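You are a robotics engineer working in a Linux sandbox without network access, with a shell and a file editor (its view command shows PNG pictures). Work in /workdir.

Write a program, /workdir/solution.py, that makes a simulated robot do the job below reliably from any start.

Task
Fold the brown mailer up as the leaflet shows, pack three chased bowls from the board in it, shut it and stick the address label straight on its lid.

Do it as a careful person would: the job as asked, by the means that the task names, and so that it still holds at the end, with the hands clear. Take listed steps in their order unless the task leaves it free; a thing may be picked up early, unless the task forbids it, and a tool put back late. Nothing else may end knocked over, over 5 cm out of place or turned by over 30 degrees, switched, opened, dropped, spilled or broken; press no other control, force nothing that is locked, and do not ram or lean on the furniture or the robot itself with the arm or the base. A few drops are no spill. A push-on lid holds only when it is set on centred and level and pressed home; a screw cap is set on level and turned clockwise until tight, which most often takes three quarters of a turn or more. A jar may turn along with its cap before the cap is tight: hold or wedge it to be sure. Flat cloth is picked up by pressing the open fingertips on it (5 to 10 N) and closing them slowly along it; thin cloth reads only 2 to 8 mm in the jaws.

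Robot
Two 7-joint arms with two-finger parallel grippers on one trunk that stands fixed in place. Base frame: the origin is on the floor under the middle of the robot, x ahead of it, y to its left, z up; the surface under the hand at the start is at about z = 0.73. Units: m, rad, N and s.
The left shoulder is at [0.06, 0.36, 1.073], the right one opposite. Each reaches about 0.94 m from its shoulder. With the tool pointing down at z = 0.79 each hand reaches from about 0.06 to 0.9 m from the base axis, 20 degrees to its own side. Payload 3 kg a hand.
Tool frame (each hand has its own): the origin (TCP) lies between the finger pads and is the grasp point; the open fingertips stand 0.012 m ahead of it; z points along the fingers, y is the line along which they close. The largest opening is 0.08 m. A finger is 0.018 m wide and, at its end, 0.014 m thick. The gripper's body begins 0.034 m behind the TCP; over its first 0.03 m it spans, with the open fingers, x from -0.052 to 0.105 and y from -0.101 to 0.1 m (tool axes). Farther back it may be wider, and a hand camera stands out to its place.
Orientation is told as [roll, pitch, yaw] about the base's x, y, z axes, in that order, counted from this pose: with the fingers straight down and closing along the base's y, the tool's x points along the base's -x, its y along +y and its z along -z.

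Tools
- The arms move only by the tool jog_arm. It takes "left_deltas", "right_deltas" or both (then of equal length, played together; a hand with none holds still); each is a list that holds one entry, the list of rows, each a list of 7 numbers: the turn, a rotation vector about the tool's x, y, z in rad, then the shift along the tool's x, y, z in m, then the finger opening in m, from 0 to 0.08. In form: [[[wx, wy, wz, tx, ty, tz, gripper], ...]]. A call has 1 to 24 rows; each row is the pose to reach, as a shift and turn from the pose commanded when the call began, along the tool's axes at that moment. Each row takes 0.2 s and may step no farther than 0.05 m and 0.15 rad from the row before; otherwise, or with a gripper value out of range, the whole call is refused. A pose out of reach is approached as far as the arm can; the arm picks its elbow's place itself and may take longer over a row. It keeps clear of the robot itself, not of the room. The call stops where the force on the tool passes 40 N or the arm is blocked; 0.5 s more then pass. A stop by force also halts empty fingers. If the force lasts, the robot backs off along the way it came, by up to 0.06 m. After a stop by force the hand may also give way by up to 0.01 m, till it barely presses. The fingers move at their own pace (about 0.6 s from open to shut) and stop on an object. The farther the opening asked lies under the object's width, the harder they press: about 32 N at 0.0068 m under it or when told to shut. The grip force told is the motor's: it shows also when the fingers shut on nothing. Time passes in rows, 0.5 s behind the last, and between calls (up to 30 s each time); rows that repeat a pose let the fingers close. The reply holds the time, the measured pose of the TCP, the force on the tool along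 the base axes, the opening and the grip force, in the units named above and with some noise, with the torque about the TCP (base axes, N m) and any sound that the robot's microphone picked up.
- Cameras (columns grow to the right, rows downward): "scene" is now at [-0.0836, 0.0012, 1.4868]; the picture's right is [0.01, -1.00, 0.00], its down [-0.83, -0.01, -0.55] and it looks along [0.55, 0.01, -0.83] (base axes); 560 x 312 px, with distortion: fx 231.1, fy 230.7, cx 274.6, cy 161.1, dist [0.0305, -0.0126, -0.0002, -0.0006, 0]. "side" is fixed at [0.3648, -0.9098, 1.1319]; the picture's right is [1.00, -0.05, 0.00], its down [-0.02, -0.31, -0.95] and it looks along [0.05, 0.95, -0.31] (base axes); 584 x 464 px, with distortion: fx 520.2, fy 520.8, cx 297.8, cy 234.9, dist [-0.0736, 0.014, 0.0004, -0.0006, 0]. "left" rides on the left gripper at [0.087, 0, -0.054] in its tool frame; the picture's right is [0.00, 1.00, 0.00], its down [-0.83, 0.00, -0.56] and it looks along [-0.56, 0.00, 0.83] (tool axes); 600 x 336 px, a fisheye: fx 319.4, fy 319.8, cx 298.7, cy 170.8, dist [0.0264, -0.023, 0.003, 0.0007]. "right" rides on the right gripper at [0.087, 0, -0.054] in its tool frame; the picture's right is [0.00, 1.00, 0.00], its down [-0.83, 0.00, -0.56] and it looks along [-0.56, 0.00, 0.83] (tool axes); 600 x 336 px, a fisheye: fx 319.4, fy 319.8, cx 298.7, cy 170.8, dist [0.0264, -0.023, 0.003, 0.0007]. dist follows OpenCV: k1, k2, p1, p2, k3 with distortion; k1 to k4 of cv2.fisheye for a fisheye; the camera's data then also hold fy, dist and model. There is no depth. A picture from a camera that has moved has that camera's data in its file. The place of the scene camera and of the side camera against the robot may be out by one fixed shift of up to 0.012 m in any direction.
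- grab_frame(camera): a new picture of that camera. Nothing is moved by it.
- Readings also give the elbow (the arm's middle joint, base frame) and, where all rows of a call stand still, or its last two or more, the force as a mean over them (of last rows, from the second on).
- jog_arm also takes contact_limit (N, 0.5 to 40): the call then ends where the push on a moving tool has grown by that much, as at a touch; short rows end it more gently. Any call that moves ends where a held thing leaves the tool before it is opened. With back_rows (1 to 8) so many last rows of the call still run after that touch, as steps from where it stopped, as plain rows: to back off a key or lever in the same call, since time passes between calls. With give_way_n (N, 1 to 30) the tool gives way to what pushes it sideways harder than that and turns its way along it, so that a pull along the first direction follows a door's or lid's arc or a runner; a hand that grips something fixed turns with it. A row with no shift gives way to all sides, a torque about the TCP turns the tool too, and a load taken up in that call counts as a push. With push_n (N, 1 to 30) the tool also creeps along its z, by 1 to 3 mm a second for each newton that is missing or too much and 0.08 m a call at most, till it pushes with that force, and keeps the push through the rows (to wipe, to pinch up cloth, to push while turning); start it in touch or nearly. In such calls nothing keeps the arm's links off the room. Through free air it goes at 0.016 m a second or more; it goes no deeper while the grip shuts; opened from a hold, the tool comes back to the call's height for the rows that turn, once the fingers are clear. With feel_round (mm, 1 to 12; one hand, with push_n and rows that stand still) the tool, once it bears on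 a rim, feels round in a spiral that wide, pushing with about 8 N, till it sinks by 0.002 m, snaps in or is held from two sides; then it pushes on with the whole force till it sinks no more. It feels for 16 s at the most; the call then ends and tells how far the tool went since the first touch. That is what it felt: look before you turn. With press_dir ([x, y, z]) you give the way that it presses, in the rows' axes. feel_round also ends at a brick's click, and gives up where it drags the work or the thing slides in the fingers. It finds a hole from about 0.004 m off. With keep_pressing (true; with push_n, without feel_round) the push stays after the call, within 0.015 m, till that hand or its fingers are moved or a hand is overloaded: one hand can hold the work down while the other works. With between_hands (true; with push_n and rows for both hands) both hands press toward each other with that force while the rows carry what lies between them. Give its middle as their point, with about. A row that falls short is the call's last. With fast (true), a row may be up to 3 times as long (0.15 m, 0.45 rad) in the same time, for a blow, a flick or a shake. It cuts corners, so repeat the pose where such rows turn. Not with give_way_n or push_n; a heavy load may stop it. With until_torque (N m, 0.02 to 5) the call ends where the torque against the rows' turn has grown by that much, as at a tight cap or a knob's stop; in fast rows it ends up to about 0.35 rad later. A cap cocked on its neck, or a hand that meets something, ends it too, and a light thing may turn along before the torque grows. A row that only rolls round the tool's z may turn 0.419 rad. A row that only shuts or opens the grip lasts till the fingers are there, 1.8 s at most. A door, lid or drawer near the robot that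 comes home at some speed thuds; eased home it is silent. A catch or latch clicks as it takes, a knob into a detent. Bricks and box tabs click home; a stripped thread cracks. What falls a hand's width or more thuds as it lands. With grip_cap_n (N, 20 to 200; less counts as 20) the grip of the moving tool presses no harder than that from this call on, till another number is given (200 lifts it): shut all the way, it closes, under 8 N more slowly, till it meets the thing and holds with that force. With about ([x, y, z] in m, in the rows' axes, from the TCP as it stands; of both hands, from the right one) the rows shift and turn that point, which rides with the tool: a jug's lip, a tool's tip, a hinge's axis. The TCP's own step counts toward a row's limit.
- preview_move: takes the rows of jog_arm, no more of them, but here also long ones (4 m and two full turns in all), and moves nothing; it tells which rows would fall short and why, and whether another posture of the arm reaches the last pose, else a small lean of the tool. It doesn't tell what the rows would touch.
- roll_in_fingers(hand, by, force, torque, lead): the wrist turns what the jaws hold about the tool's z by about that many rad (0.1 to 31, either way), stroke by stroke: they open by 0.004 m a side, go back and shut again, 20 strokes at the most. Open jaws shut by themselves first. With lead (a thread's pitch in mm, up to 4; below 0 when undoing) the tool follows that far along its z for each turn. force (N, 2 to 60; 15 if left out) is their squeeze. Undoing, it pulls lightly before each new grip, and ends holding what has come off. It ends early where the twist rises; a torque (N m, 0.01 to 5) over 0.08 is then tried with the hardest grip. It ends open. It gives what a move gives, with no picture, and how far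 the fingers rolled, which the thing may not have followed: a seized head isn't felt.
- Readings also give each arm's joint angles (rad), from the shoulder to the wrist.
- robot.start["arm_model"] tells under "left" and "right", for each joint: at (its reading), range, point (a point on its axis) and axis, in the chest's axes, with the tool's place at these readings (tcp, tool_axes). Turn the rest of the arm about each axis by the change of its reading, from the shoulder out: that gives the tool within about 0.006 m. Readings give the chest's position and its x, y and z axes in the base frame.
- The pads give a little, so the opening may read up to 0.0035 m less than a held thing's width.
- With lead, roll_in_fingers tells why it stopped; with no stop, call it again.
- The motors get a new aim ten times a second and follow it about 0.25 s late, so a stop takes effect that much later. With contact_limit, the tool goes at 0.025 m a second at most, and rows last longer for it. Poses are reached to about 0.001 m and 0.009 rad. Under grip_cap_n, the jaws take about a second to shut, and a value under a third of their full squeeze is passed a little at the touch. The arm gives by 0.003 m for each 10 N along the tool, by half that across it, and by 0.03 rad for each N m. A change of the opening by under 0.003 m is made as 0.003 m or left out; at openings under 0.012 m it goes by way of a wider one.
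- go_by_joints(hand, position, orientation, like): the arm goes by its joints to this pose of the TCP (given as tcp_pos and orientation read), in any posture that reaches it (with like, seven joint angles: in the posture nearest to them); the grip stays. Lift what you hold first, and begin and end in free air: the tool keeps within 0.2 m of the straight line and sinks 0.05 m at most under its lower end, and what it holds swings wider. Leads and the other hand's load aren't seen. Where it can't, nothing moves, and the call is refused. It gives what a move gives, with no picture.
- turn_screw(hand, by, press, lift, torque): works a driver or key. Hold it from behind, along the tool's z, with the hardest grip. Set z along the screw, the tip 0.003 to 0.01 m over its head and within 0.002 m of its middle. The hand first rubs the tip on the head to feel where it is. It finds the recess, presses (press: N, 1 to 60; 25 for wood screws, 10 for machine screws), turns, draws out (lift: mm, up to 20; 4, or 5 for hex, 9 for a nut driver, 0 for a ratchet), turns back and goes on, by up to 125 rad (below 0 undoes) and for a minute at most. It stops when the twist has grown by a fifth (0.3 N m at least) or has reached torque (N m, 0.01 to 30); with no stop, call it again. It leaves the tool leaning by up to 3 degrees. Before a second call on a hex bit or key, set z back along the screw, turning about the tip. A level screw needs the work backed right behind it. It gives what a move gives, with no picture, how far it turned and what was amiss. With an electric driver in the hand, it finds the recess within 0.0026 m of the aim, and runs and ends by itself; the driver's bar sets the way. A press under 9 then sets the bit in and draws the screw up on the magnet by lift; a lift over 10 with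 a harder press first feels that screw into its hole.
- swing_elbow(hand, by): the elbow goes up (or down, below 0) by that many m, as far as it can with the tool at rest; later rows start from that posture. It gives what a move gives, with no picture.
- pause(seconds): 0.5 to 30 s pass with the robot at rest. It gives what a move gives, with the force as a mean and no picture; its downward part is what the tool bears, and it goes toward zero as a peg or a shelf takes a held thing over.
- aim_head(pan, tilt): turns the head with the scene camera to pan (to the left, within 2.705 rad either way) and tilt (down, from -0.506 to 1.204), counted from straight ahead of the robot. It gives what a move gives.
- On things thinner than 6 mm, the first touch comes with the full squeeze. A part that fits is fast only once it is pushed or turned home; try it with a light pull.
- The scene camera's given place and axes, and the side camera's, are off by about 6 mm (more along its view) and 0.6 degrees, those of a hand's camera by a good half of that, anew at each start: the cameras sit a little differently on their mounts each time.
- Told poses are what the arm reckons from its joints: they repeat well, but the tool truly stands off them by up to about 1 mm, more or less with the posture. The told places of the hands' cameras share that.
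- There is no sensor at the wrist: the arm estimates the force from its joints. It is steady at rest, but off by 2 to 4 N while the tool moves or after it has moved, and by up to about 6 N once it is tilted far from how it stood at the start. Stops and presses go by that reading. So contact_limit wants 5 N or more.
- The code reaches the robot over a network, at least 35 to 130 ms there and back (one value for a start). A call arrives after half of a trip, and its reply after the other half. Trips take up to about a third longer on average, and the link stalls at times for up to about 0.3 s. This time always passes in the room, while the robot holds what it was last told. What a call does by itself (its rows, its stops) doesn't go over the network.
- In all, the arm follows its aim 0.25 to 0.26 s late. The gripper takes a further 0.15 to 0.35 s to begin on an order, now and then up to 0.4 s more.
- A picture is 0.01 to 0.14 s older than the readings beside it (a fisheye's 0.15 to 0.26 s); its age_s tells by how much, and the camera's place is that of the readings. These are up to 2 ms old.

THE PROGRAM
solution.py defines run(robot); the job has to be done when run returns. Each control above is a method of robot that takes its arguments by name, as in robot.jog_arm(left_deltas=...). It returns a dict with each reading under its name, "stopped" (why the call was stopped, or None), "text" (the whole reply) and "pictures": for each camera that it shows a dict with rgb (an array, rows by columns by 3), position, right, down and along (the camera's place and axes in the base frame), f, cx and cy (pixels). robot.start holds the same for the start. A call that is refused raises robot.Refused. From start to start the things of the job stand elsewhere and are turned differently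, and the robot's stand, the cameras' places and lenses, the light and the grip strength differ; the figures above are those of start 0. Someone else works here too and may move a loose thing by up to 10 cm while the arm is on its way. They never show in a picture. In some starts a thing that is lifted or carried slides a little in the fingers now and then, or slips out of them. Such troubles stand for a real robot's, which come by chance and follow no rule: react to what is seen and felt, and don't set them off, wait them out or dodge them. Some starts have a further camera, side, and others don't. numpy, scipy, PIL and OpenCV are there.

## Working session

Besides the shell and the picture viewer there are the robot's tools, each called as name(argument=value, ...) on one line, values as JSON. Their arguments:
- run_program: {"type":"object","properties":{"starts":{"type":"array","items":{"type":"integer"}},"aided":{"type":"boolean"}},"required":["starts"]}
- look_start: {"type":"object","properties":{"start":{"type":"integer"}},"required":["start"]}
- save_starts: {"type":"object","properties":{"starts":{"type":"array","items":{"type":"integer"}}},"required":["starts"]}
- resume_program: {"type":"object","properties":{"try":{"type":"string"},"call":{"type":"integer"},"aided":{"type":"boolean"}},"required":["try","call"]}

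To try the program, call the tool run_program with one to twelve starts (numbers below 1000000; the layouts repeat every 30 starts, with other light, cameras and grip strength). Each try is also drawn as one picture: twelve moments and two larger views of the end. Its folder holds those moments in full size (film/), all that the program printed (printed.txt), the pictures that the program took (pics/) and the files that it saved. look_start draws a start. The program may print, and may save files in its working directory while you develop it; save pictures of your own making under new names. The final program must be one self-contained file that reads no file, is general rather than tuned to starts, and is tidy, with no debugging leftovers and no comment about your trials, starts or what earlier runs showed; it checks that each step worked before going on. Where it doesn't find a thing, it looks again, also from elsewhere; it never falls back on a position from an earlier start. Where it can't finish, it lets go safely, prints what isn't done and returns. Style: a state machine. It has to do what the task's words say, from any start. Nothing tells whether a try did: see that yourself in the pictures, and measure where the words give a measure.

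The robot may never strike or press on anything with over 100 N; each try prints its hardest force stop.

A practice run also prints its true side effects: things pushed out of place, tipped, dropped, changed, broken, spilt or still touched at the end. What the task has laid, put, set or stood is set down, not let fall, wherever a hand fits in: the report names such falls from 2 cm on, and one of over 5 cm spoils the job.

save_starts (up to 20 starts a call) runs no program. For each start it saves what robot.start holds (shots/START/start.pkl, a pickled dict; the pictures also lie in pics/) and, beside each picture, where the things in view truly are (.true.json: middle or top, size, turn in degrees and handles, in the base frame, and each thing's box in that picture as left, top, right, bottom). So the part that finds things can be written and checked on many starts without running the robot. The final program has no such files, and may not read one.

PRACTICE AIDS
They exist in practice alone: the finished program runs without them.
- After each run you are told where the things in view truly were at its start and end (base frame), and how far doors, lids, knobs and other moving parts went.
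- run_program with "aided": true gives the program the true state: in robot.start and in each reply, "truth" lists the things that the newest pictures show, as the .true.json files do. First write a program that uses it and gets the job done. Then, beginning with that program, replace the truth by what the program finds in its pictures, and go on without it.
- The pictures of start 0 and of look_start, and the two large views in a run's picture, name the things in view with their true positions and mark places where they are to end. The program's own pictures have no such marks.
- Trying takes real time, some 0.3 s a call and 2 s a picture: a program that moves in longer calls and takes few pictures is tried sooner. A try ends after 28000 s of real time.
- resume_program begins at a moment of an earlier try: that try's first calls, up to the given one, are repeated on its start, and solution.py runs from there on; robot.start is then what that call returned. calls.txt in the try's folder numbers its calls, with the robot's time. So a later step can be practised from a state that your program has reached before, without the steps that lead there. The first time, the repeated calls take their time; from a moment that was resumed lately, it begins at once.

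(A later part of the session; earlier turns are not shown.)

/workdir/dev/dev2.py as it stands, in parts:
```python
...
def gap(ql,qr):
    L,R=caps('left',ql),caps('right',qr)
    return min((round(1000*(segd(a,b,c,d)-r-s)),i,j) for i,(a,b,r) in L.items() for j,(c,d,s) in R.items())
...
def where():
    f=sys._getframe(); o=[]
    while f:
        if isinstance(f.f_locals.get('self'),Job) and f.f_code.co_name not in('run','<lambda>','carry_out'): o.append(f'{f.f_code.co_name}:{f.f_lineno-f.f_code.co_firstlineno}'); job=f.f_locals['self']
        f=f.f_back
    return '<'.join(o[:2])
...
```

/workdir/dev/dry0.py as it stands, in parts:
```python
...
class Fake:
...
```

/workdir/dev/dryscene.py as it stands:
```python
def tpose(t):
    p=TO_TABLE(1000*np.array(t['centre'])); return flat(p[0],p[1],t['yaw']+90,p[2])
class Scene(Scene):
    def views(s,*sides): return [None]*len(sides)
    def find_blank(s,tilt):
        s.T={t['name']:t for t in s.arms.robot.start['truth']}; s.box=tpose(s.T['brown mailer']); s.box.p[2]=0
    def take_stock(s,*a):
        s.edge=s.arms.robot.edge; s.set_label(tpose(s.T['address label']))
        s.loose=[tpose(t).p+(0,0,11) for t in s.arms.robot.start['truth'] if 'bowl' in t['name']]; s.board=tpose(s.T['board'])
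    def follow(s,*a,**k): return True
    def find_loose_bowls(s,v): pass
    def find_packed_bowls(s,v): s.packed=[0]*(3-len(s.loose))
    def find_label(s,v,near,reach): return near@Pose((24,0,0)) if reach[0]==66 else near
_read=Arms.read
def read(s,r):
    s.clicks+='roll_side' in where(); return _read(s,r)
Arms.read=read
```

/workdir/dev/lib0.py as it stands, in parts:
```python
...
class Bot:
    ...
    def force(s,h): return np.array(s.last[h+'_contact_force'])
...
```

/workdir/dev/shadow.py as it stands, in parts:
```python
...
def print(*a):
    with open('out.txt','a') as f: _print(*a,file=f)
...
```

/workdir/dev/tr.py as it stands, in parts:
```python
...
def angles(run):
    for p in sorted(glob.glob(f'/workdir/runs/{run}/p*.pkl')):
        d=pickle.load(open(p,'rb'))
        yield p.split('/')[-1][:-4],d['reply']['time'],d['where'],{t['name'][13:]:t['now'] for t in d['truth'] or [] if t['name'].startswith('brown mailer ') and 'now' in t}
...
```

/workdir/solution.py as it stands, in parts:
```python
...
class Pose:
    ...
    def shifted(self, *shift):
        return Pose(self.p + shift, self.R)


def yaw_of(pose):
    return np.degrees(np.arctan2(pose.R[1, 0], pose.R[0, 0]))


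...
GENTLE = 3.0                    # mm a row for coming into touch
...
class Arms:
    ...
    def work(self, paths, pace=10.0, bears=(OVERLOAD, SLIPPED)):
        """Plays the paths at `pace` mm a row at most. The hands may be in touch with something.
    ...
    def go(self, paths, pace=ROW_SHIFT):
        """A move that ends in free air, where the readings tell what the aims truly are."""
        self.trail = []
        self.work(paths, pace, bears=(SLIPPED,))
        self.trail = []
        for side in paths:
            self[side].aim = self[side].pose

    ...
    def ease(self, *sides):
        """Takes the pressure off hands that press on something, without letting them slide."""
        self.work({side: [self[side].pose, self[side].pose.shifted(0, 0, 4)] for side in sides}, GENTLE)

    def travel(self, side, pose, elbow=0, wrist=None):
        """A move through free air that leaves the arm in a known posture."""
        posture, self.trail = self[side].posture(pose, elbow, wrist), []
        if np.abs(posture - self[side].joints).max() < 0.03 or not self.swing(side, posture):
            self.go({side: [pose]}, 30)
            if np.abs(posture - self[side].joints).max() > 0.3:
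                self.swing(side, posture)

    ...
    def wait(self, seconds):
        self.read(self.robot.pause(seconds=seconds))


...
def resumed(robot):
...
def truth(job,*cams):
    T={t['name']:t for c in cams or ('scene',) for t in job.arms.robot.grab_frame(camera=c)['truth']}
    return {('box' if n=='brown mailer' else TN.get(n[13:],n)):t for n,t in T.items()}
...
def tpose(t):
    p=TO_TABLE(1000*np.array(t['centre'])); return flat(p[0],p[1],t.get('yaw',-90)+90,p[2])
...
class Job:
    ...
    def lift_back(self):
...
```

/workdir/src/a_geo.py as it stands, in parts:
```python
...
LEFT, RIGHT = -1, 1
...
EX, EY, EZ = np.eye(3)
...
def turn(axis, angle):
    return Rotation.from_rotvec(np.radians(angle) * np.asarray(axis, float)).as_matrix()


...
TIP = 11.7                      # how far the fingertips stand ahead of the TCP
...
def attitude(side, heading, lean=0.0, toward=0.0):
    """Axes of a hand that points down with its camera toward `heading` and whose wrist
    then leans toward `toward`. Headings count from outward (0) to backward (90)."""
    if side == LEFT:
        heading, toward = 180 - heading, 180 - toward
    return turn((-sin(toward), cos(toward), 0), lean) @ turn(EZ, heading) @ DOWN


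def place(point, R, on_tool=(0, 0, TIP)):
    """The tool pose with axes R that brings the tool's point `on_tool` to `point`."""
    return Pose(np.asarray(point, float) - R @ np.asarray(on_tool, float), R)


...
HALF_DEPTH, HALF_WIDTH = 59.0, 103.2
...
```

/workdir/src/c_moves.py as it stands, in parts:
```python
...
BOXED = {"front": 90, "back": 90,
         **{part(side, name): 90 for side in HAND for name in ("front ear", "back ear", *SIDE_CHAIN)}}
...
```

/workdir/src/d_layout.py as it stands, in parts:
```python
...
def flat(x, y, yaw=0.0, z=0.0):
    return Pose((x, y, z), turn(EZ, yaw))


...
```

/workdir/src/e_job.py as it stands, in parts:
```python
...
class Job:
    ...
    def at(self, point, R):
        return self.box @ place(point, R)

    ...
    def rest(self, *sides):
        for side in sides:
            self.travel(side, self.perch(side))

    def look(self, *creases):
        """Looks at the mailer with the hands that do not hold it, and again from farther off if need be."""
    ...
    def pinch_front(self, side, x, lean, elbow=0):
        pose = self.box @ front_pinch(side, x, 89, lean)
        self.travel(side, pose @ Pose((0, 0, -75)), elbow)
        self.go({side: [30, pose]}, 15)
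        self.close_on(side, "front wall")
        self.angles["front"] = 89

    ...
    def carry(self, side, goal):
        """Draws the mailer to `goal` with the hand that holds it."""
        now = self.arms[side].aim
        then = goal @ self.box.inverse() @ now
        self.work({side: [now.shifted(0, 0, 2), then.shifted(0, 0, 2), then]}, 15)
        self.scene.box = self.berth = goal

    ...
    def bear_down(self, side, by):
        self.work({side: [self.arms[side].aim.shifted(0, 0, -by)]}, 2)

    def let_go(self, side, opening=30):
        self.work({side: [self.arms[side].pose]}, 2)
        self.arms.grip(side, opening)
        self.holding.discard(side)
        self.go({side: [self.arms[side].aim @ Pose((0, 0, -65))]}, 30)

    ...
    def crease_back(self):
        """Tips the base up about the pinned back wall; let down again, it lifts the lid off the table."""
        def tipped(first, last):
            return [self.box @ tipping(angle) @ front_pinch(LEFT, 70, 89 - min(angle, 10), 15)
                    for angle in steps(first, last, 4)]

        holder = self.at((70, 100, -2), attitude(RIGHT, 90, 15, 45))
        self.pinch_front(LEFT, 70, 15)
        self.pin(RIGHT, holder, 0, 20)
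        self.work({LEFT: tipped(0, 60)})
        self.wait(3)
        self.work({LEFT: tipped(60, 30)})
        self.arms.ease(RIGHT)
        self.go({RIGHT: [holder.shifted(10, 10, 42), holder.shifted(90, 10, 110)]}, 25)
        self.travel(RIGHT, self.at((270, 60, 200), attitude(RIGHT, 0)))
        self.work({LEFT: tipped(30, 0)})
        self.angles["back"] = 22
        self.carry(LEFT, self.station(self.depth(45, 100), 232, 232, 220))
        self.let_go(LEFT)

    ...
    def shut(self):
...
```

```bash
cd /workdir; cat dev/dry.py; sed -n 1,200p dev/dry0.py; nproc
```

```text
exec(open('/workdir/dev/dry0.py').read())
import io,contextlib
if os.environ.get('EL'): EL.update(eval(os.environ['EL']))
for arg in sys.argv[1].split(','):
    n,e=arg.split(':'); r=Fake(int(n),float(e),len(sys.argv)>2); r.job=Job(r)
    with contextlib.redirect_stdout(io.StringIO()) as out:
        try: r.job.run()
        except Failed as t: print('FAILED',t)
    print(f'== {arg} t={r.st["time"]:.0f} calls={r.calls} swings={r.swings}',*[l for l in out.getvalue().split('\n') if l.startswith(('Not','FAIL','Trouble'))])
    G={}
    for (kind,w),(v,x) in r.issues.items():
        if not ('card' in kind and v>-2.5): G.setdefault(kind,[]).append((v,x,w))
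    for kind,L in G.items():
        seen={}
        for v,x,w in L:
            k=w.split('<')[0].split(':')[0]
            if k not in seen or v<seen[k][0]: seen[k]=(v,x,w)
        print('  '+kind+':',' | '.join(f'{v:.0f} {x} @{w}' for v,x,w in list(seen.values())[:5]),f'(+{len(seen)-5})'*(len(seen)>5))
"""joint-level dry run: dry.py layout edge [card]"""
import sys,pickle,json,glob,os
os.chdir('/workdir')
for f in 'src/a_geo.py src/b_arms.py src/c_moves.py src/d_layout.py src/d_view.py src/d_scene.py dev/chk.py dev/dev2.py dev/dryscene.py src/e_job.py'.split(): exec(compile(open(f).read(),f,'exec'))
DRY=True
class Fake:
    class Refused(Exception): pass
    def __init__(s,n,edge,card):
        s.start=pickle.load(open(f'shots/{n}/start.pkl','rb')); s.edge=edge; s.card=card; s.issues={}; s.rec=[]
        T={}
        for f in glob.glob(f'shots/{n}/pics/*.true.json'):
            d=json.load(open(f))
            for t in (d if isinstance(d,list) else d['things']): T[t['name']+(str(t['centre']) if 'bowl' in t['name'] else '')]=t
        if 'board' not in T:
            b=sorted(t['centre'] for k,t in T.items() if 'bowl' in k); T['board']={'name':'board','centre':np.mean(b,0),'yaw':np.degrees(np.arctan2(b[-1][1]-b[0][1],b[-1][0]-b[0][0]))-90}
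        s.start['truth']=list(T.values()); s.st={k:v for k,v in s.start.items() if k not in('truth','pictures')}; s.st.update(text='',stopped=None); s.calls=0; s.swings=0
        s.q={h:np.array(s.st[h+'_joint angles']) for h in HAND.values()}; s.w={h:80 for h in s.q}; s.lim={h:np.array(s.start['arm_model'][h]['range']).T for h in s.q}
    def issue(s,kind,value,extra=''):
        k=(kind,where())
        if k not in s.issues or value<s.issues[k][0]: s.issues[k]=(value,extra)
    def ik(s,h,q,p,R):
        lo,hi=s.lim[h]; q=np.array(q,float)
        for _ in range(40):
            P,A,t,Q=fk(h,q); e=np.r_[p-t,0.3*Rotation.from_matrix(R@Q.T).as_rotvec()]
            if np.linalg.norm(e)<1e-4: break
            J=np.vstack([np.cross(A,t-P).T,A.T*0.3])
            for _ in range(2):
                d=J.T@np.linalg.solve(J@J.T+1e-4*np.eye(6),e); J=J*~((q+d<lo+.03)|(q+d>hi-.03))
            q=np.clip(q+d*min(1,0.1/np.abs(d).max()),lo+.03,hi-.03)
        if np.linalg.norm(e)>2e-3: s.issue('REACH '+h,-1000*np.linalg.norm(e),str(np.round(q,1)))
        m=np.minimum(q-lo,hi-q)
        if m.min()<0.06: s.issue('limit '+h,m.min(),f'j{m.argmin()+1}')
        return q
    def tell(s):
        for h,q in s.q.items():
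            _,_,t,R=fk(h,q); s.st[h+'_tcp_pos']=list(t); s.st[h+'_orientation']=list(Rotation.from_matrix(R@UPSIDE_DOWN).as_euler('xyz')); s.st[h+'_joint angles']=list(q)
        return dict(s.st)
    def check(s,free):
        g=gap(s.q['left'],s.q['right'])
        if g[0]<20: s.issue('gap',g[0],f'{g[1]}/{g[2]}')
        T={}
        for h,q in s.q.items():
            P,_,t,R=fk(h,q); T[h]=TO_TABLE@Pose(1000*t,R); W=TO_TABLE(1000*P)
            if h=='left' and W[3,0]<-450: s.issue('elbow',W[3,0])
            if W[5,1]<70 and abs(W[5,0])<260: s.issue('trunk '+h,W[5,1],str(W[5].round()))
            if s.card:
                sc=s.job.scene; pts,l=hand_pts(s.w[h]); Q=T[h](pts)
                if Q[l>=4][:,2].min()<4 and Q[l>=4][Q[l>=4][:,2]<4][:,1].max()>s.edge: s.issue('table '+h,Q[l>=4][:,2].min())
                k=np.abs(Q[:,0]+50)<280
                if k.any():
                    d=((s.edge+440+Q[k,2]*0.728-Q[k,1])*0.808).min()
                    if d<15: s.issue('leaflet '+h,d)
                if sc.feeder:
                    d=np.maximum(distance_to(sc.feeder,FEEDER,Q),Q[:,2]-75).min()
                    if d<14: s.issue('feeder '+h,d)
                    d=min(np.maximum(np.linalg.norm(Q[:,:2]-b[:2],axis=1)-27,Q[:,2]-32).min() for b in sc.loose+[vec(0,0,0)])
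                    if d<6 and 'pack' not in where(): s.issue('bowl '+h,d)
                if free and h in free and T[h].p[2]<330:
                    n,(d,b)=min(hcard(T[h],s.w[h],sc.angles,sc.box).items(),key=lambda t:t[1][0])
                    if d<3: s.issue('card '+h,d,f'{n}:{b}')
        if np.linalg.norm(T['left'].p-T['right'].p)<300:
            d=hh(T['left'],s.w['left'],T['right'],s.w['right'])
            if d[0]<6: s.issue('hands',*d)
    def jog_arm(s,**kw):
        s.calls+=1; base={h:fk(h,s.q[h])[2:] for h in s.q}; rows={h:np.array(kw[h+'_deltas'][0]) for h in s.q if h+'_deltas' in kw}
        f=sys._getframe(); free=False
        while f: free|=f.f_code.co_name=='go'; f=f.f_back
        n=len(next(iter(rows.values()))); assert n<=24
        for i in range(n):
            for h,r in rows.items():
                prev=r[i-1] if i else np.zeros(7); r=r[i]
                assert np.linalg.norm(r[3:6]-prev[3:6])<=0.05,'shift'; assert (Rotation.from_rotvec(prev[:3]).inv()*Rotation.from_rotvec(r[:3])).magnitude()<=0.15,'turn'; assert 0<=r[6]<=0.08
                t,R=base[h]; s.q[h]=s.ik(h,s.q[h],t+R@r[3:6],R@Rotation.from_rotvec(r[:3]).as_matrix()); s.w[h]=r[6]*1000
                k=where(); s.st[h+'_gripper_width']=r[6] or (0.052 if 'pack' in k else 0.009 if 'hold_wall' in k else 0.0003 if 'label' in k else 0.003)
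            s.rec.append(('row',where(),{h:(base[h][0]+base[h][1]@r[i][3:6],base[h][1]@Rotation.from_rotvec(r[i][:3]).as_matrix()) for h,r in rows.items()}))
            if s.card is not None: s.check(free and rows)
        s.st['time']+=0.5+0.2*n; return s.tell()
    def go_by_joints(s,hand,position,orientation,like):
        s.swings+=1; q0=s.q[hand]; q1=s.ik(hand,like,np.array(position),Rotation.from_euler('xyz',orientation).as_matrix()@UPSIDE_DOWN)
        a,b=fk(hand,q0)[2],fk(hand,q1)[2]
        for u in np.linspace(0,1,7)[1:]:
            s.q[hand]=q0+u*(q1-q0); p=fk(hand,s.q[hand])[2]; d=1000*segd(p,p,a,b+1e-6)
            if d>45: s.issue('bulge',-d,hand)
            if p[2]<min(a[2],b[2])-0.02: s.issue('sinks',1000*(p[2]-min(a[2],b[2])),hand)
            s.check([hand])
        s.st['time']+=2.5; return s.tell()
    def pause(s,seconds): s.st['time']+=seconds; return s.tell()
    def aim_head(s,**k): return s.tell()
    def grab_frame(s,camera): s.st['time']+=0.2; return {}
2
```

```bash
cd /workdir; cat > dev/gapshut.py <<'E'
"""arm gap during shut alone, for box places and backstop variants"""
exec(open('/workdir/dev/dry0.py').read())
import io,contextlib
def trial(x,y,yaw,elbow,bs,tuck=74):
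    r=Fake(21,515,False); r.job=job=Job(r); job.scene.box=flat(x,y,yaw); job.angles.update(BOXED); job.angles.update(tuck=tuck,lid=45)
    globals()['backstop']=bs; EL['shut']=elbow
    worst=[99,None]
    def check(free):
        g=gap(r.q['left'],r.q['right'])
        if g[0]<worst[0]: worst[:]=g[0],f'{g[1]}/{g[2]}@{where()[:8]}'
    job.rest(LEFT,RIGHT); r.check=check
    tr=job.travel
    job.travel=lambda side,pose,e=0,**k: tr(side,pose,elbow if side==LEFT else e,**k)
    job.shut()
    return round(worst[0]),worst[1],[k[0] for k in r.issues if k[0][:5] in('REACH','limit')]
EL=globals().get('EL',{})
def mk(roll=-12,heading=90,lean=23,toward=90,x=0):
    return lambda: place((x, HALF_DEPTH - 1, 46), turn(EY, roll) @ attitude(LEFT, heading, lean, toward), (-9, 47, TIP))
if __name__=='__main__':
    for pos in ((-59,587,0),(0,530,0),(-30,480,0),(0,380,0)):
        for elbow,kw in ((25,{}),(35,{}),(45,{}),(25,dict(roll=-17)),(35,dict(roll=-17)),(25,dict(x=-15)),(35,dict(x=-15))):
            print(pos,elbow,kw,trial(*pos,elbow,mk(**kw)),flush=True)
E
(timeout 900 python3 dev/gapshut.py > /tmp/gapshut.txt 2>&1 &); sed -n 1,60p dev/chk.py
```

```text
# ---- dev only: clearance checks
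def _poly_pts(P,d=3.0):
    xy=P[:,:2]; lo=xy.min(0); hi=xy.max(0); out=[]
    for a,b in zip(xy,np.roll(xy,-1,0)):
        n=max(2,int(np.linalg.norm(b-a)/d)); out+=list(np.linspace(a,b,n,endpoint=False))
    for x in np.arange(lo[0]+3,hi[0],6):
        for y in np.arange(lo[1]+3,hi[1],6):
            if cv2.pointPolygonTest(xy.astype(np.float32),(float(x),float(y)),False)>0: out.append((x,y))
    out=np.array(out); return np.c_[out,np.full(len(out),MID)]
PPTS={n:_poly_pts(v[3]) for n,v in PANELS.items()}
BOXN=['tip','tip','fin','fin','fin2','fin2','body','body2','block','stalk','cam','wrist']
def box_sdf(P,B):
    c=(B[:,0]+B[:,1])/2; h=(B[:,1]-B[:,0])/2
    q=np.abs(P[:,None,:]-c)-h
    d=np.linalg.norm(np.maximum(q,0),axis=2)+np.minimum(q.max(2),0)
    q=np.stack([np.hypot(P[:,0],P[:,1])-44,q[:,-1,2]],1)
    d[:,-1]=np.linalg.norm(np.maximum(q,0),axis=1)+np.minimum(q.max(1),0)
    return d
_hp={}
def hand_pts(w):
    w=round(w)
    if w not in _hp:
        out=[];lab=[]
        for i,(lo,hi) in enumerate(hand_boxes(w)[:-1]):
            g=np.stack(np.meshgrid(*[np.linspace(a,b,max(2,int((b-a)/9)+1)) for a,b in zip(lo,hi)],indexing='ij'),-1).reshape(-1,3)
            e=((np.abs(g-lo)<1e-6)|(np.abs(g-hi)<1e-6)).sum(1)>=2
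            out+=list(g[e]); lab+=[i]*e.sum()
        for z in np.linspace(-108,-270,10):
            for a in range(0,360,24): out.append((44*cos(a),44*sin(a),z)); lab.append(11)
        _hp[w]=(np.array(out),np.array(lab))
    return _hp[w]
def hh(A,wa,B,wb):
    best=(1e9,'')
    for (A,wa,B,wb,sw) in ((A,wa,B,wb,0),(B,wb,A,wa,1)):
        P,l=hand_pts(wa); d=box_sdf((B.inverse()@A)(P),hand_boxes(wb)); i,j=np.unravel_index(d.argmin(),d.shape)
        n=(BOXN[l[i]],BOXN[j])
        if d[i,j]<best[0]: best=(d[i,j],'/'.join(n[::-1] if sw else n))
    return best
def hcard(T,w,angles,frame=Pose(),skip=()):
    """clearance of each panel to the hand; fingers are ignored on the panels in skip"""
    F=fold(angles); out={}; B=hand_boxes(w); Ti=T.inverse()@frame
    for n in PANELS:
        d=box_sdf((Ti@F[n])(PPTS[n]),B).min(0)-MID
        if n in skip: d[:6]=1e3
        out[n]=(d.min(),BOXN[d.argmin()])
    return out
def worst(d,k=2):
    return ' '.join(f'{n}:{v[1]}={v[0]:.0f}' for n,v in sorted(d.items(),key=lambda t:t[1][0])[:k])
def henv(T,w):
    P,l=hand_pts(w); Q=T(P); m=l>=2
    lo=Q[m][:,2].min(); low=Q[Q[:,2]<85]; low2=Q[Q[:,2]<38]
    return lo,(low[:,0].min(),low[:,0].max()) if len(low) else (0,0),(low2[:,0].min(),low2[:,0].max()) if len(low2) else (0,0)
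```

resume_program(try="082_start21", call=151, aided=true)

```text
start 21: the program ran to its end; ended at 336 s after 40 calls; force stops 1, the hardest at 113 N; side effects: none; picture: runs/114_start21/film.png
truly, at the start (base frame, m): brown mailer middle [0.616, 0.13, 0.731], turned -79.0 degrees; chased bowl middle [0.662, 0.46, 0.751], turned -77.0 degrees; brown mailer inside top [0.62, 0.131, 0.733], turned -79.0 degrees; chased bowl middle [0.755, 0.482, 0.751], turned -77.0 degrees; chased bowl middle [0.847, 0.503, 0.751], turned -77.0 degrees; address label middle [0.7, -0.219, 0.805], turned -83.0 degrees; brown mailer right outer wall middle [0.641, 0.003, 0.731], turned to -0.0 degrees (shut 90.0, open 0.0); brown mailer right wall top middle [0.647, -0.026, 0.731], turned to 0.0 degrees (shut 90.0, open 0.0); brown mailer right inner wall middle [0.653, -0.055, 0.731], turned to 0.0 degrees (shut 90.0, open 0.0); brown mailer right back ear middle [0.723, 0.024, 0.731], turned to 0.0 degrees (shut 90.0, open 0.0); brown mailer left inner wall middle [0.579, 0.316, 0.731], turned to 0.0 degrees (shut 90.0, open 0.0); brown mailer right front ear middle [0.558, -0.009, 0.731], turned to -0.0 degrees (shut 90.0, open 0.0); brown mailer left wall top middle [0.585, 0.287, 0.731], turned to 0.0 degrees (shut 90.0, open 0.0); brown mailer left front ear middle [0.509, 0.237, 0.731], turned to -0.0 degrees (shut 90.0, open 0.0); brown mailer back wall middle [0.7, 0.147, 0.731], turned to -0.0 degrees (shut 90.0, open 0.0); brown mailer right lid wing middle [0.806, 0.055, 0.731], turned to 0.0 degrees (shut 90.0, open 0.0)
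truly, at the end (base frame, m): brown mailer middle [0.521, 0.076, 0.732], turned -101.0 degrees; chased bowl middle [0.662, 0.46, 0.751], turned -77.0 degrees; brown mailer inside top [0.525, 0.075, 0.733], turned -101.0 degrees; chased bowl middle [0.755, 0.482, 0.751], turned -77.0 degrees; chased bowl middle [0.847, 0.503, 0.751], turned -77.0 degrees; address label middle [0.7, -0.219, 0.805], turned -83.0 degrees; brown mailer left inner wall middle [0.556, 0.262, 0.731], turned to 0.1 degrees (shut 90.0, open 0.0); brown mailer left wall top middle [0.55, 0.233, 0.732], turned to -0.1 degrees (shut 90.0, open 0.0); brown mailer left outer wall middle [0.545, 0.203, 0.732], turned to 0.0 degrees (shut 90.0, open 0.0); brown mailer left front ear middle [0.473, 0.21, 0.756], turned to -27.9 degrees (shut 90.0, open 0.0); brown mailer left back ear middle [0.62, 0.185, 0.749], turned to 1.0 degrees (shut 90.0, open 0.0); brown mailer right lid wing middle [0.638, -0.06, 0.809], turned to -1.4 degrees (shut 90.0, open 0.0); brown mailer left lid wing middle [0.679, 0.159, 0.809], turned to 1.2 degrees (shut 90.0, open 0.0); brown mailer tuck flap middle [0.714, 0.04, 0.864], turned to 1.4 degrees (shut 90.0, open 0.0); brown mailer right back ear middle [0.574, -0.062, 0.749], turned to 0.3 degrees (shut 90.0, open 0.0); brown mailer front wall middle [0.462, 0.087, 0.758], turned to 88.7 degrees (shut 90.0, open 0.0)
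truly, parts that move: brown mailer right outer wall turns from 90 (shut) to 0 (open) degrees: -0 at the start, -0 to 0.6 on the way, 0.5 at the end; brown mailer right wall top turns from 90 (shut) to 0 (open) degrees: 0 at the start, 0 to 0 on the way, 0 at the end; brown mailer right inner wall turns from 90 (shut) to 0 (open) degrees: 0 at the start, 0 to 0 on the way, 0 at the end; brown mailer right back ear turns from 90 (shut) to 0 (open) degrees: 0 at the start, 0 to 0.5 on the way, 0.3 at the end; brown mailer left inner wall turns from 90 (shut) to 0 (open) degrees: 0 at the start, 0 to 0.2 on the way, 0.1 at the end; brown mailer right front ear turns from 90 (shut) to 0 (open) degrees: -0 at the start, -58.7 to -0 on the way, -27.9 at the end; brown mailer left wall top turns from 90 (shut) to 0 (open) degrees: 0 at the start, -0.1 to 0.9 on the way, -0.1 at the end; brown mailer left front ear turns from 90 (shut) to 0 (open) degrees: -0 at the start, -58.7 to 1.3 on the way, -27.9 at the end
```

```bash
cd /workdir; cat runs/114_start21/out.txt | cut -c1-220; cat /tmp/gapshut.txt
```

```text
lifted 279.8 [-79. 560.   2.] 1.0 [-0.4 -0.7 -1.4] [-274.8  560.5   35.1]
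[-4.2 -6.8 15.4]
pin 0 lean 10 292.7 [-79. 561.   2.] 1.0 [-1.7 -0.4 -0.7] [-277.4  560.6   20. ]
[-1.3 -5.3 16.7]
pin 1 lean 10 306.0 [-79. 561.   2.] 1.0 [-0.4 -2.2 -1.2] [-278.1  561.6   20.4]
[-1.7 -6.9 16.9]
pin 2 lean 10 319.3 [-79. 561.   2.] 1.0 [ 0.4 -1.  -0.5] [-275.2  560.3   20.8]
   !! stopped in row 1 (left hand): the force on the tool passed its limit at 113 N (the readings are from after the stop); the commande t=324 bear_down:1
[-1.  -4.4 17.5]
pin 3 lean 10 335.1 [-76. 521.   2.] -11.0 [ 0.2 -1.7 -1.1] [-275.4  560.5   19.6]
(-59, 587, 0) 25 {} (13, 'fork/body@shut:14', [])
(-59, 587, 0) 35 {} (22, 'fork/body@shut:14', [])
(-59, 587, 0) 45 {} (27, 'body/body@shut:15', [])
(-59, 587, 0) 25 {'roll': -17} (21, 'fork/body@shut:14', [])
(-59, 587, 0) 35 {'roll': -17} (27, 'body/body@shut:15', [])
(-59, 587, 0) 25 {'x': -15} (25, 'fork/body@shut:14', [])
(-59, 587, 0) 35 {'x': -15} (29, 'body/body@shut:15', [])
(0, 530, 0) 25 {} (24, 'fork/body@shut:14', [])
(0, 530, 0) 35 {} (27, 'body/body@shut:15', [])
(0, 530, 0) 45 {} (27, 'body/body@shut:15', [])
(0, 530, 0) 25 {'roll': -17} (27, 'body/body@shut:15', [])
(0, 530, 0) 35 {'roll': -17} (27, 'body/body@shut:15', [])
(0, 530, 0) 25 {'x': -15} (29, 'body/body@shut:15', [])
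(0, 530, 0) 35 {'x': -15} (29, 'body/body@shut:15', [])
(-30, 480, 0) 25 {} (27, 'fork/body@shut:14', [])
(-30, 480, 0) 35 {} (27, 'body/body@shut:15', [])
(-30, 480, 0) 45 {} (27, 'body/body@shut:15', [])
(-30, 480, 0) 25 {'roll': -17} (27, 'body/body@shut:15', [])
(-30, 480, 0) 35 {'roll': -17} (27, 'body/body@shut:15', [])
(-30, 480, 0) 25 {'x': -15} (29, 'body/body@shut:15', [])
(-30, 480, 0) 35 {'x': -15} (29, 'body/body@shut:15', [])
(0, 380, 0) 25 {} (27, 'body/body@shut:15', ['limit right'])
(0, 380, 0) 35 {} (27, 'body/body@shut:15', ['limit right'])
(0, 380, 0) 45 {} (27, 'body/body@shut:15', ['limit right'])
(0, 380, 0) 25 {'roll': -17} (27, 'body/body@shut:15', ['limit right'])
(0, 380, 0) 35 {'roll': -17} (27, 'body/body@shut:15', ['limit right'])
(0, 380, 0) 25 {'x': -15} (29, 'body/body@shut:15', ['limit right'])
(0, 380, 0) 35 {'x': -15} (29, 'body/body@shut:15', ['limit right'])
```

```bash
cd /workdir; cat > dev/x17.py <<'E'
def run(robot):
    job=resumed(robot); a=job.arms
    def tr(tag):
        T=truth(job,'scene'); b=tpose(T['box']); print(tag,a.reply['time'],b.p,round(yaw_of(b),1),a[LEFT].force,a[LEFT].pose.p)
        return b
    a.go({LEFT:[a[LEFT].pose.shifted(0,0,20),a[LEFT].pose.shifted(0,0,120)]}); tr('lifted')
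    job.rest(RIGHT)
    job.pinch_front(LEFT,70,15); job.carry(LEFT,flat(-77,515+72,0)); job.let_go(LEFT); job.look('back')
    b0=tr('moved')
    a.travel(LEFT,job.at((-198,0,80),attitude(LEFT,0)))
    for k in range(14):
        lean=0
        pose=job.at((-198+k%3-1,k%2,-4),attitude(LEFT,0,lean))
        try:
            a.go({LEFT:[50,pose.shifted(0,0,16)]},20); a.work({LEFT:[pose]},GENTLE); job.bear_down(LEFT,np.clip((16-a[LEFT].force[2])/2.5,-2,3))
            for _ in range(3): a.wait(2)
            a.ease(LEFT)
        except Failed as t: print(t)
        b=tr(f'pin {k} lean {lean}')
        a.go({LEFT:[a[LEFT].pose.shifted(0,0,20)]})
        if np.linalg.norm(b.p-b0.p)>8: break
E
dev/mk3 x17.py; grep "^STATE=" runs/085_start21/solution.py >> solution.py
sed -i 's/self.station(self.depth(45, 100), 232, 232, 220)/self.station(self.depth(72, 100), 232, 232, 220)/' src/e_job.py
(timeout 900 python3 dev/dry.py 21:515,9:465 card > /tmp/dry1.txt 2>&1 &)
```

```text
(no output)
```

resume_program(try="082_start21", call=151, aided=true)

```text
start 21: the program ran to its end; ended at 488 s after 143 calls; force stops 0; side effects: none; picture: runs/115_start21/film.png
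truly, at the start (base frame, m): brown mailer middle [0.616, 0.13, 0.731], turned -79.0 degrees; chased bowl middle [0.662, 0.46, 0.751], turned -77.0 degrees; brown mailer inside top [0.62, 0.131, 0.733], turned -79.0 degrees; chased bowl middle [0.755, 0.482, 0.751], turned -77.0 degrees; chased bowl middle [0.847, 0.503, 0.751], turned -77.0 degrees; address label middle [0.7, -0.219, 0.805], turned -83.0 degrees; brown mailer right outer wall middle [0.641, 0.003, 0.731], turned to -0.0 degrees (shut 90.0, open 0.0); brown mailer right wall top middle [0.647, -0.026, 0.731], turned to 0.0 degrees (shut 90.0, open 0.0); brown mailer right inner wall middle [0.653, -0.055, 0.731], turned to 0.0 degrees (shut 90.0, open 0.0); brown mailer right back ear middle [0.723, 0.024, 0.731], turned to 0.0 degrees (shut 90.0, open 0.0); brown mailer left inner wall middle [0.579, 0.316, 0.731], turned to 0.0 degrees (shut 90.0, open 0.0); brown mailer right front ear middle [0.558, -0.009, 0.731], turned to -0.0 degrees (shut 90.0, open 0.0); brown mailer left wall top middle [0.585, 0.287, 0.731], turned to 0.0 degrees (shut 90.0, open 0.0); brown mailer left front ear middle [0.509, 0.237, 0.731], turned to -0.0 degrees (shut 90.0, open 0.0); brown mailer back wall middle [0.7, 0.147, 0.731], turned to -0.0 degrees (shut 90.0, open 0.0); brown mailer right lid wing middle [0.806, 0.055, 0.731], turned to 0.0 degrees (shut 90.0, open 0.0)
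truly, at the end (base frame, m): brown mailer middle [0.588, 0.079, 0.732], turned -90.0 degrees; chased bowl middle [0.662, 0.46, 0.751], turned -77.0 degrees; brown mailer inside top [0.592, 0.079, 0.733], turned -90.0 degrees; chased bowl middle [0.755, 0.482, 0.751], turned -77.0 degrees; chased bowl middle [0.847, 0.503, 0.751], turned -77.0 degrees; address label middle [0.7, -0.219, 0.805], turned -83.0 degrees; brown mailer left inner wall middle [0.589, 0.268, 0.731], turned to 0.1 degrees (shut 90.0, open 0.0); brown mailer left wall top middle [0.589, 0.238, 0.732], turned to -0.1 degrees (shut 90.0, open 0.0); brown mailer left outer wall middle [0.589, 0.209, 0.732], turned to -0.0 degrees (shut 90.0, open 0.0); brown mailer left front ear middle [0.517, 0.202, 0.757], turned to -27.8 degrees (shut 90.0, open 0.0); brown mailer left back ear middle [0.665, 0.204, 0.75], turned to 1.0 degrees (shut 90.0, open 0.0); brown mailer left lid wing middle [0.726, 0.189, 0.812], turned to 1.2 degrees (shut 90.0, open 0.0); brown mailer front wall middle [0.529, 0.079, 0.758], turned to 88.9 degrees (shut 90.0, open 0.0); brown mailer back wall middle [0.666, 0.078, 0.75], turned to 45.1 degrees (shut 90.0, open 0.0); brown mailer right front ear middle [0.516, -0.044, 0.756], turned to -27.8 degrees (shut 90.0, open 0.0); brown mailer lid middle [0.725, 0.078, 0.81], turned to 0.5 degrees (shut 90.0, open 0.0)
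truly, parts that move: brown mailer right outer wall turns from 90 (shut) to 0 (open) degrees: -0 at the start, -0 to 0.5 on the way, 0.5 at the end; brown mailer right wall top turns from 90 (shut) to 0 (open) degrees: 0 at the start, 0 to 0 on the way, 0 at the end; brown mailer right inner wall turns from 90 (shut) to 0 (open) degrees: 0 at the start, 0 to 0 on the way, 0 at the end; brown mailer right back ear turns from 90 (shut) to 0 (open) degrees: 0 at the start, 0 to 0.5 on the way, 0.5 at the end; brown mailer left inner wall turns from 90 (shut) to 0 (open) degrees: 0 at the start, 0 to 0.1 on the way, 0.1 at the end; brown mailer right front ear turns from 90 (shut) to 0 (open) degrees: -0 at the start, -27.9 to -0 on the way, -27.8 at the end; brown mailer left wall top turns from 90 (shut) to 0 (open) degrees: 0 at the start, -0.1 to 0 on the way, -0.1 at the end; brown mailer left front ear turns from 90 (shut) to 0 (open) degrees: -0 at the start, -27.9 to -0 on the way, -27.8 at the end
```

```bash
cd /workdir; cat runs/115_start21/out.txt | cut -c1-220; cat /tmp/dry1.txt | cut -c1-400
```

```text
lifted 280.4 [-79. 560.   2.] 1.0 [-1.3 -1.9 -2.4] [-275.   560.   134.9]
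   <2 t295> M=-77,588,-0 d=-0,1,-0 e=2,1,-0 q1.3 B=46
moved 295.2 [-79. 587.   1.] 0.0 [ 0.7 -0.  -0.2] [-237.   477.7  246.4]
pin 0 lean 0 313.4 [-79. 587.   2.] 0.0 [ 0.8 -1.5 -1.9] [-275.2  589.9   19.6]
pin 1 lean 0 326.6 [-79. 587.   2.] 0.0 [-1.1 -1.2 -0.9] [-275.4  590.8   18.3]
pin 2 lean 0 339.9 [-79. 588.   2.] 0.0 [-0.3  0.2  0.1] [-275.1  589.3   18.8]
pin 3 lean 0 353.2 [-79. 588.   2.] 0.0 [-1.2 -1.4 -0.1] [-276.4  591.    19.3]
pin 4 lean 0 366.5 [-79. 588.   2.] 0.0 [ 0.1 -1.1 -0.6] [-274.8  590.6   19.3]
pin 5 lean 0 380.0 [-79. 588.   2.] 0.0 [ 0.3  0.2 -0.7] [-273.4  590.9   18.8]
pin 6 lean 0 393.7 [-79. 588.   2.] 0.0 [-1.1 -1.  -0.4] [-276.   589.3   18.6]
pin 7 lean 0 407.1 [-79. 588.   2.] 0.0 [-0.  -1.8 -0.6] [-275.4  590.9   18.6]
pin 8 lean 0 420.4 [-79. 588.   2.] 0.0 [-0.4  0.1 -1.8] [-274.5  589.6   18.4]
pin 9 lean 0 433.6 [-79. 588.   2.] 0.0 [-0.6 -0.4 -1.4] [-276.   590.4   19.5]
pin 10 lean 0 446.9 [-79. 588.   2.] 0.0 [-0.  -0.7 -0.7] [-275.5  589.3   18.3]
pin 11 lean 0 460.2 [-79. 588.   2.] 0.0 [ 1.  -0.4 -2.1] [-274.5  589.8   19.2]
pin 12 lean 0 473.5 [-79. 588.   2.] 0.0 [-0.3 -1.2 -1.6] [-276.3  589.5   18.5]
pin 13 lean 0 486.8 [-79. 588.   2.] 0.0 [ 1.1 -1.2 -0.7] [-275.7  590.2   18.6]
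== 21:515 t=827 calls=280 swings=110
  card right: -3 front:tip @let_go:4<crease_front:17 | -15 tuck:body @lift_back:14<succeeds:2 | -19 right inner:body @press_tabs_home:13<fold_side:12 
  REACH right: -159 [ 0.3  1.6  2.4  0.2 -1.6  1.6  2. ] @lift_back:9<succeeds:2 
  limit right: 0 j7 @lift_back:9<succeeds:2 
  limit left: 0 j7 @fold_ear:10<fold_ears:5 | 0 j6 @start_tuck:9<fold_tuck:5 
  card left: -19 left inner:body @press_tabs_home:13<fold_side:12 
  REACH left: -2 [ 1.7  1.1 -1.2  2.4  0.  -0.5 -0.4] @start_tuck:9<fold_tuck:5 
  gap: 19 body/body @start_tuck:9<fold_tuck:5 | 14 fork/body @shut:14<succeeds:2 
  feeder right: 12  @fold_wing:7<succeeds:2 | 10  @take_label:12<stick_label:8 
== 9:465 t=815 calls=281 swings=107
  card right: -3 front:tip @let_go:4<crease_front:17 | -3 right wing:body @lift_back:8<succeeds:2 | -19 right inner:body @press_tabs_home:13<fold_side:12 
  card left: -19 left inner:body @press_tabs_home:13<fold_side:12 
  gap: 19 body/body @start_tuck:9<fold_tuck:5 
  feeder right: 10  @take_label:12<stick_label:8 
```

```bash
cd /workdir; cat > dev/x17.py <<'E'
def run(robot):
    job=resumed(robot); a=job.arms
    def tr(tag):
        T=truth(job,'scene'); b=tpose(T['box']); print(tag,a.reply['time'],b.p,round(yaw_of(b),1),a[LEFT].force,a[LEFT].pose.p)
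        return b
    a.go({LEFT:[a[LEFT].pose.shifted(0,0,20),a[LEFT].pose.shifted(0,0,120)]}); b0=tr('lifted')
    job.rest(RIGHT)
    a.travel(LEFT,job.at((-30,-22,90),attitude(LEFT,-90,8,-90)))
    for k in range(14):
        pose=job.at((-30+k%3-1,-22+k%2,-3),attitude(LEFT,-90,8,-90))
        try:
            a.go({LEFT:[70,pose.shifted(0,0,16)]},20); a.work({LEFT:[pose]},GENTLE); job.bear_down(LEFT,np.clip((16-a[LEFT].force[2])/2.5,-2,3))
            for _ in range(3): a.wait(2)
            a.ease(LEFT)
        except Failed as t: print(t)
        b=tr(f'pin {k}')
        a.go({LEFT:[a[LEFT].pose.shifted(0,0,20)]})
        if np.linalg.norm(b.p-b0.p)>8: break
E
dev/mk3 x17.py; grep "^STATE=" runs/085_start21/solution.py >> solution.py
cat > dev/reach21.py <<'E'
exec(open('/workdir/dev/dry0.py').read())
import io,contextlib
for x,y,yaw in ((-77,560,0),(-77,570,0),(-77,577,0),(-77,583,0),(-60,587,0),(-40,587,0),(-77,587,-4)):
    r=Fake(21,515,False); r.job=job=Job(r); job.scene.box=flat(x,y,yaw); job.angles.update(front=90,back=22)
    job.rest(LEFT,RIGHT); job.lift_back()
    print(x,y,yaw,[(k[0],k[1][:12],round(v[0],2),v[1]) for k,v in r.issues.items()],flush=True)
E
(timeout 900 python3 dev/reach21.py > /tmp/reach.txt 2>&1 &)
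```

```text
(no output)
```

resume_program(try="082_start21", call=151, aided=true)

```text
start 21: the program ran to its end; ended at 472 s after 130 calls; force stops 0; side effects: none; picture: runs/116_start21/film.png
truly, at the start (base frame, m): brown mailer middle [0.616, 0.13, 0.731], turned -79.0 degrees; chased bowl middle [0.662, 0.46, 0.751], turned -77.0 degrees; brown mailer inside top [0.62, 0.131, 0.733], turned -79.0 degrees; chased bowl middle [0.755, 0.482, 0.751], turned -77.0 degrees; chased bowl middle [0.847, 0.503, 0.751], turned -77.0 degrees; address label middle [0.7, -0.219, 0.805], turned -83.0 degrees; brown mailer right outer wall middle [0.641, 0.003, 0.731], turned to -0.0 degrees (shut 90.0, open 0.0); brown mailer right wall top middle [0.647, -0.026, 0.731], turned to 0.0 degrees (shut 90.0, open 0.0); brown mailer right inner wall middle [0.653, -0.055, 0.731], turned to 0.0 degrees (shut 90.0, open 0.0); brown mailer right back ear middle [0.723, 0.024, 0.731], turned to 0.0 degrees (shut 90.0, open 0.0); brown mailer left inner wall middle [0.579, 0.316, 0.731], turned to 0.0 degrees (shut 90.0, open 0.0); brown mailer right front ear middle [0.558, -0.009, 0.731], turned to -0.0 degrees (shut 90.0, open 0.0); brown mailer left wall top middle [0.585, 0.287, 0.731], turned to 0.0 degrees (shut 90.0, open 0.0); brown mailer left front ear middle [0.509, 0.237, 0.731], turned to -0.0 degrees (shut 90.0, open 0.0); brown mailer back wall middle [0.7, 0.147, 0.731], turned to -0.0 degrees (shut 90.0, open 0.0); brown mailer right lid wing middle [0.806, 0.055, 0.731], turned to 0.0 degrees (shut 90.0, open 0.0)
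truly, at the end (base frame, m): brown mailer middle [0.564, 0.077, 0.731], turned -89.0 degrees; chased bowl middle [0.662, 0.46, 0.751], turned -77.0 degrees; brown mailer inside top [0.568, 0.077, 0.733], turned -89.0 degrees; chased bowl middle [0.755, 0.482, 0.751], turned -77.0 degrees; chased bowl middle [0.847, 0.503, 0.751], turned -77.0 degrees; address label middle [0.7, -0.219, 0.805], turned -83.0 degrees; brown mailer front wall middle [0.504, 0.076, 0.758], turned to 88.7 degrees (shut 90.0, open 0.0); brown mailer left front ear middle [0.491, 0.199, 0.756], turned to -27.8 degrees (shut 90.0, open 0.0); brown mailer back wall middle [0.641, 0.078, 0.751], turned to 45.5 degrees (shut 90.0, open 0.0); brown mailer left outer wall middle [0.562, 0.207, 0.732], turned to 0.0 degrees (shut 90.0, open 0.0); brown mailer left wall top middle [0.562, 0.237, 0.732], turned to -0.1 degrees (shut 90.0, open 0.0); brown mailer left back ear middle [0.639, 0.204, 0.75], turned to 1.0 degrees (shut 90.0, open 0.0); brown mailer right front ear middle [0.493, -0.047, 0.756], turned to -27.8 degrees (shut 90.0, open 0.0); brown mailer left inner wall middle [0.562, 0.266, 0.732], turned to 0.1 degrees (shut 90.0, open 0.0); brown mailer right outer wall middle [0.565, -0.053, 0.732], turned to 0.4 degrees (shut 90.0, open 0.0); brown mailer lid middle [0.7, 0.078, 0.811], turned to 0.6 degrees (shut 90.0, open 0.0)
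truly, parts that move: brown mailer right outer wall turns from 90 (shut) to 0 (open) degrees: -0 at the start, -0 to 0.5 on the way, 0.4 at the end; brown mailer right wall top turns from 90 (shut) to 0 (open) degrees: 0 at the start, 0 to 0 on the way, 0 at the end; brown mailer right inner wall turns from 90 (shut) to 0 (open) degrees: 0 at the start, 0 to 0 on the way, 0 at the end; brown mailer right back ear turns from 90 (shut) to 0 (open) degrees: 0 at the start, 0 to 0.5 on the way, 0.5 at the end; brown mailer left inner wall turns from 90 (shut) to 0 (open) degrees: 0 at the start, 0 to 0.1 on the way, 0.1 at the end; brown mailer right front ear turns from 90 (shut) to 0 (open) degrees: -0 at the start, -27.9 to -0 on the way, -27.8 at the end; brown mailer left wall top turns from 90 (shut) to 0 (open) degrees: 0 at the start, -0.1 to 0 on the way, -0.1 at the end; brown mailer left front ear turns from 90 (shut) to 0 (open) degrees: -0 at the start, -27.9 to -0 on the way, -27.8 at the end
```

```bash
cd /workdir; cat runs/116_start21/out.txt | cut -c1-220; cat /tmp/reach.txt | cut -c1-400
```

```text
lifted 280.4 [-79. 560.   2.] 1.0 [-1.3 -1.9 -2.4] [-275.   560.   134.9]
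pin 0 298.6 [-79. 561.   1.] 1.0 [-0.8 -1.2  0.8] [-108.6  538.9   19.5]
pin 1 311.7 [-79. 561.   1.] 1.0 [ 0.3 -0.6  0.3] [-107.1  539.4   19.1]
pin 2 325.0 [-78. 561.   1.] 0.0 [ 1.  -0.4 -0.5] [-105.8  537.6   19.6]
pin 3 338.3 [-78. 562.   1.] 1.0 [-1.2 -0.4  0. ] [-107.4  539.9   19.9]
pin 4 351.7 [-78. 562.   1.] 0.0 [-0.1 -0.9 -0.3] [-106.5  538.8   19.4]
pin 5 365.0 [-78. 563.   1.] 1.0 [ 0.4 -1.9 -1. ] [-105.6  538.9   19.6]
pin 6 378.2 [-78. 563.   1.] 1.0 [-0.6 -1.1  0.3] [-107.1  537.8   19.6]
pin 7 391.5 [-78. 563.   1.] 1.0 [-0.6 -0.6  0.1] [-107.3  537.2   19.4]
pin 8 404.8 [-78. 563.   1.] 1.0 [-0.5 -0.8  0. ] [-104.4  537.3   20.2]
pin 9 418.2 [-77. 563.   1.] 1.0 [-0.4 -3.  -0.7] [-106.2  538.6   19.4]
pin 10 431.5 [-77. 563.   1.] 1.0 [-1.   0.1 -0.8] [-105.7  537.5   19.5]
pin 11 445.0 [-77. 563.   1.] 1.0 [-0.1 -1.7  0.8] [-105.5  538.6   19.6]
pin 12 458.2 [-77. 563.   1.] 1.0 [ 0.9 -1.1  0.5] [-107.6  538.1   20.2]
pin 13 471.6 [-77. 564.   1.] 1.0 [-0.2 -0.8 -0.6] [-106.3  538.5   20. ]
-77 560 0 []
-77 570 0 [('REACH right', 'lift_back:8', np.float64(-3.96), '[0.1 1.6 0.6 0.5 0.2 1.  1.9]')]
-77 577 0 [('REACH right', 'lift_back:8', np.float64(-9.74), '[0.1 1.6 0.8 0.5 0.  1.  2. ]'), ('limit right', 'lift_back:9', np.float64(0.03), 'j7'), ('limit right', 'lift_back:11', np.float64(0.03), 'j7')]
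-77 583 0 [('REACH right', 'lift_back:8', np.float64(-14.31), '[0.1 1.6 0.7 0.5 0.1 1.  2. ]'), ('REACH right', 'lift_back:9', np.float64(-4.83), '[0.1 1.6 0.8 0.5 0.  1.  2. ]'), ('limit right', 'lift_back:9', np.float64(0.03), 'j7'), ('limit right', 'lift_back:11', np.float64(0.03), 'j7')]
-60 587 0 [('REACH right', 'lift_back:8', np.float64(-13.57), '[0.1 1.6 0.7 0.5 0.1 1.  2. ]'), ('REACH right', 'lift_back:9', np.float64(-160.23), '[ 0.2  1.6  2.4  0.2 -1.6  1.7  2. ]'), ('limit right', 'lift_back:9', np.float64(0.03), 'j7'), ('REACH right', 'lift_back:11', np.float64(-153.78), '[ 0.1  1.5  0.9  0.5 -0.1  1.2  1.9]'), ('limit right', 'lift_back:11', np.float64(0.03), 'j7')]
-40 587 0 [('REACH right', 'lift_back:8', np.float64(-9.45), '[0.1 1.6 0.8 0.4 0.  1.1 2. ]'), ('REACH right', 'lift_back:9', np.float64(-162.99), '[ 0.2  1.6  2.4  0.2 -1.6  1.7  2. ]'), ('limit right', 'lift_back:9', np.float64(0.03), 'j7'), ('REACH right', 'lift_back:11', np.float64(-143.79), '[0.1 1.5 0.7 0.5 0.1 1.1 1.9]'), ('limit right', 'lift_back:11', np.float64(0.03), 'j7')]
-77 587 -4 [('REACH right', 'lift_back:9', np.float64(-181.28), '[ 0.2  1.7  2.4  0.2 -1.6  1.6  2. ]'), ('limit right', 'lift_back:9', np.float64(0.03), 'j7'), ('REACH right', 'lift_back:11', np.float64(-154.93), '[ 0.1  1.7  1.6  0.4 -0.9  1.2  2. ]'), ('limit right', 'lift_back:11', np.float64(0.03), 'j2'), ('limit right', 'lift_back:14', np.float64(0.04), 'j2'), ('REACH right', 'lift_back:14',
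```

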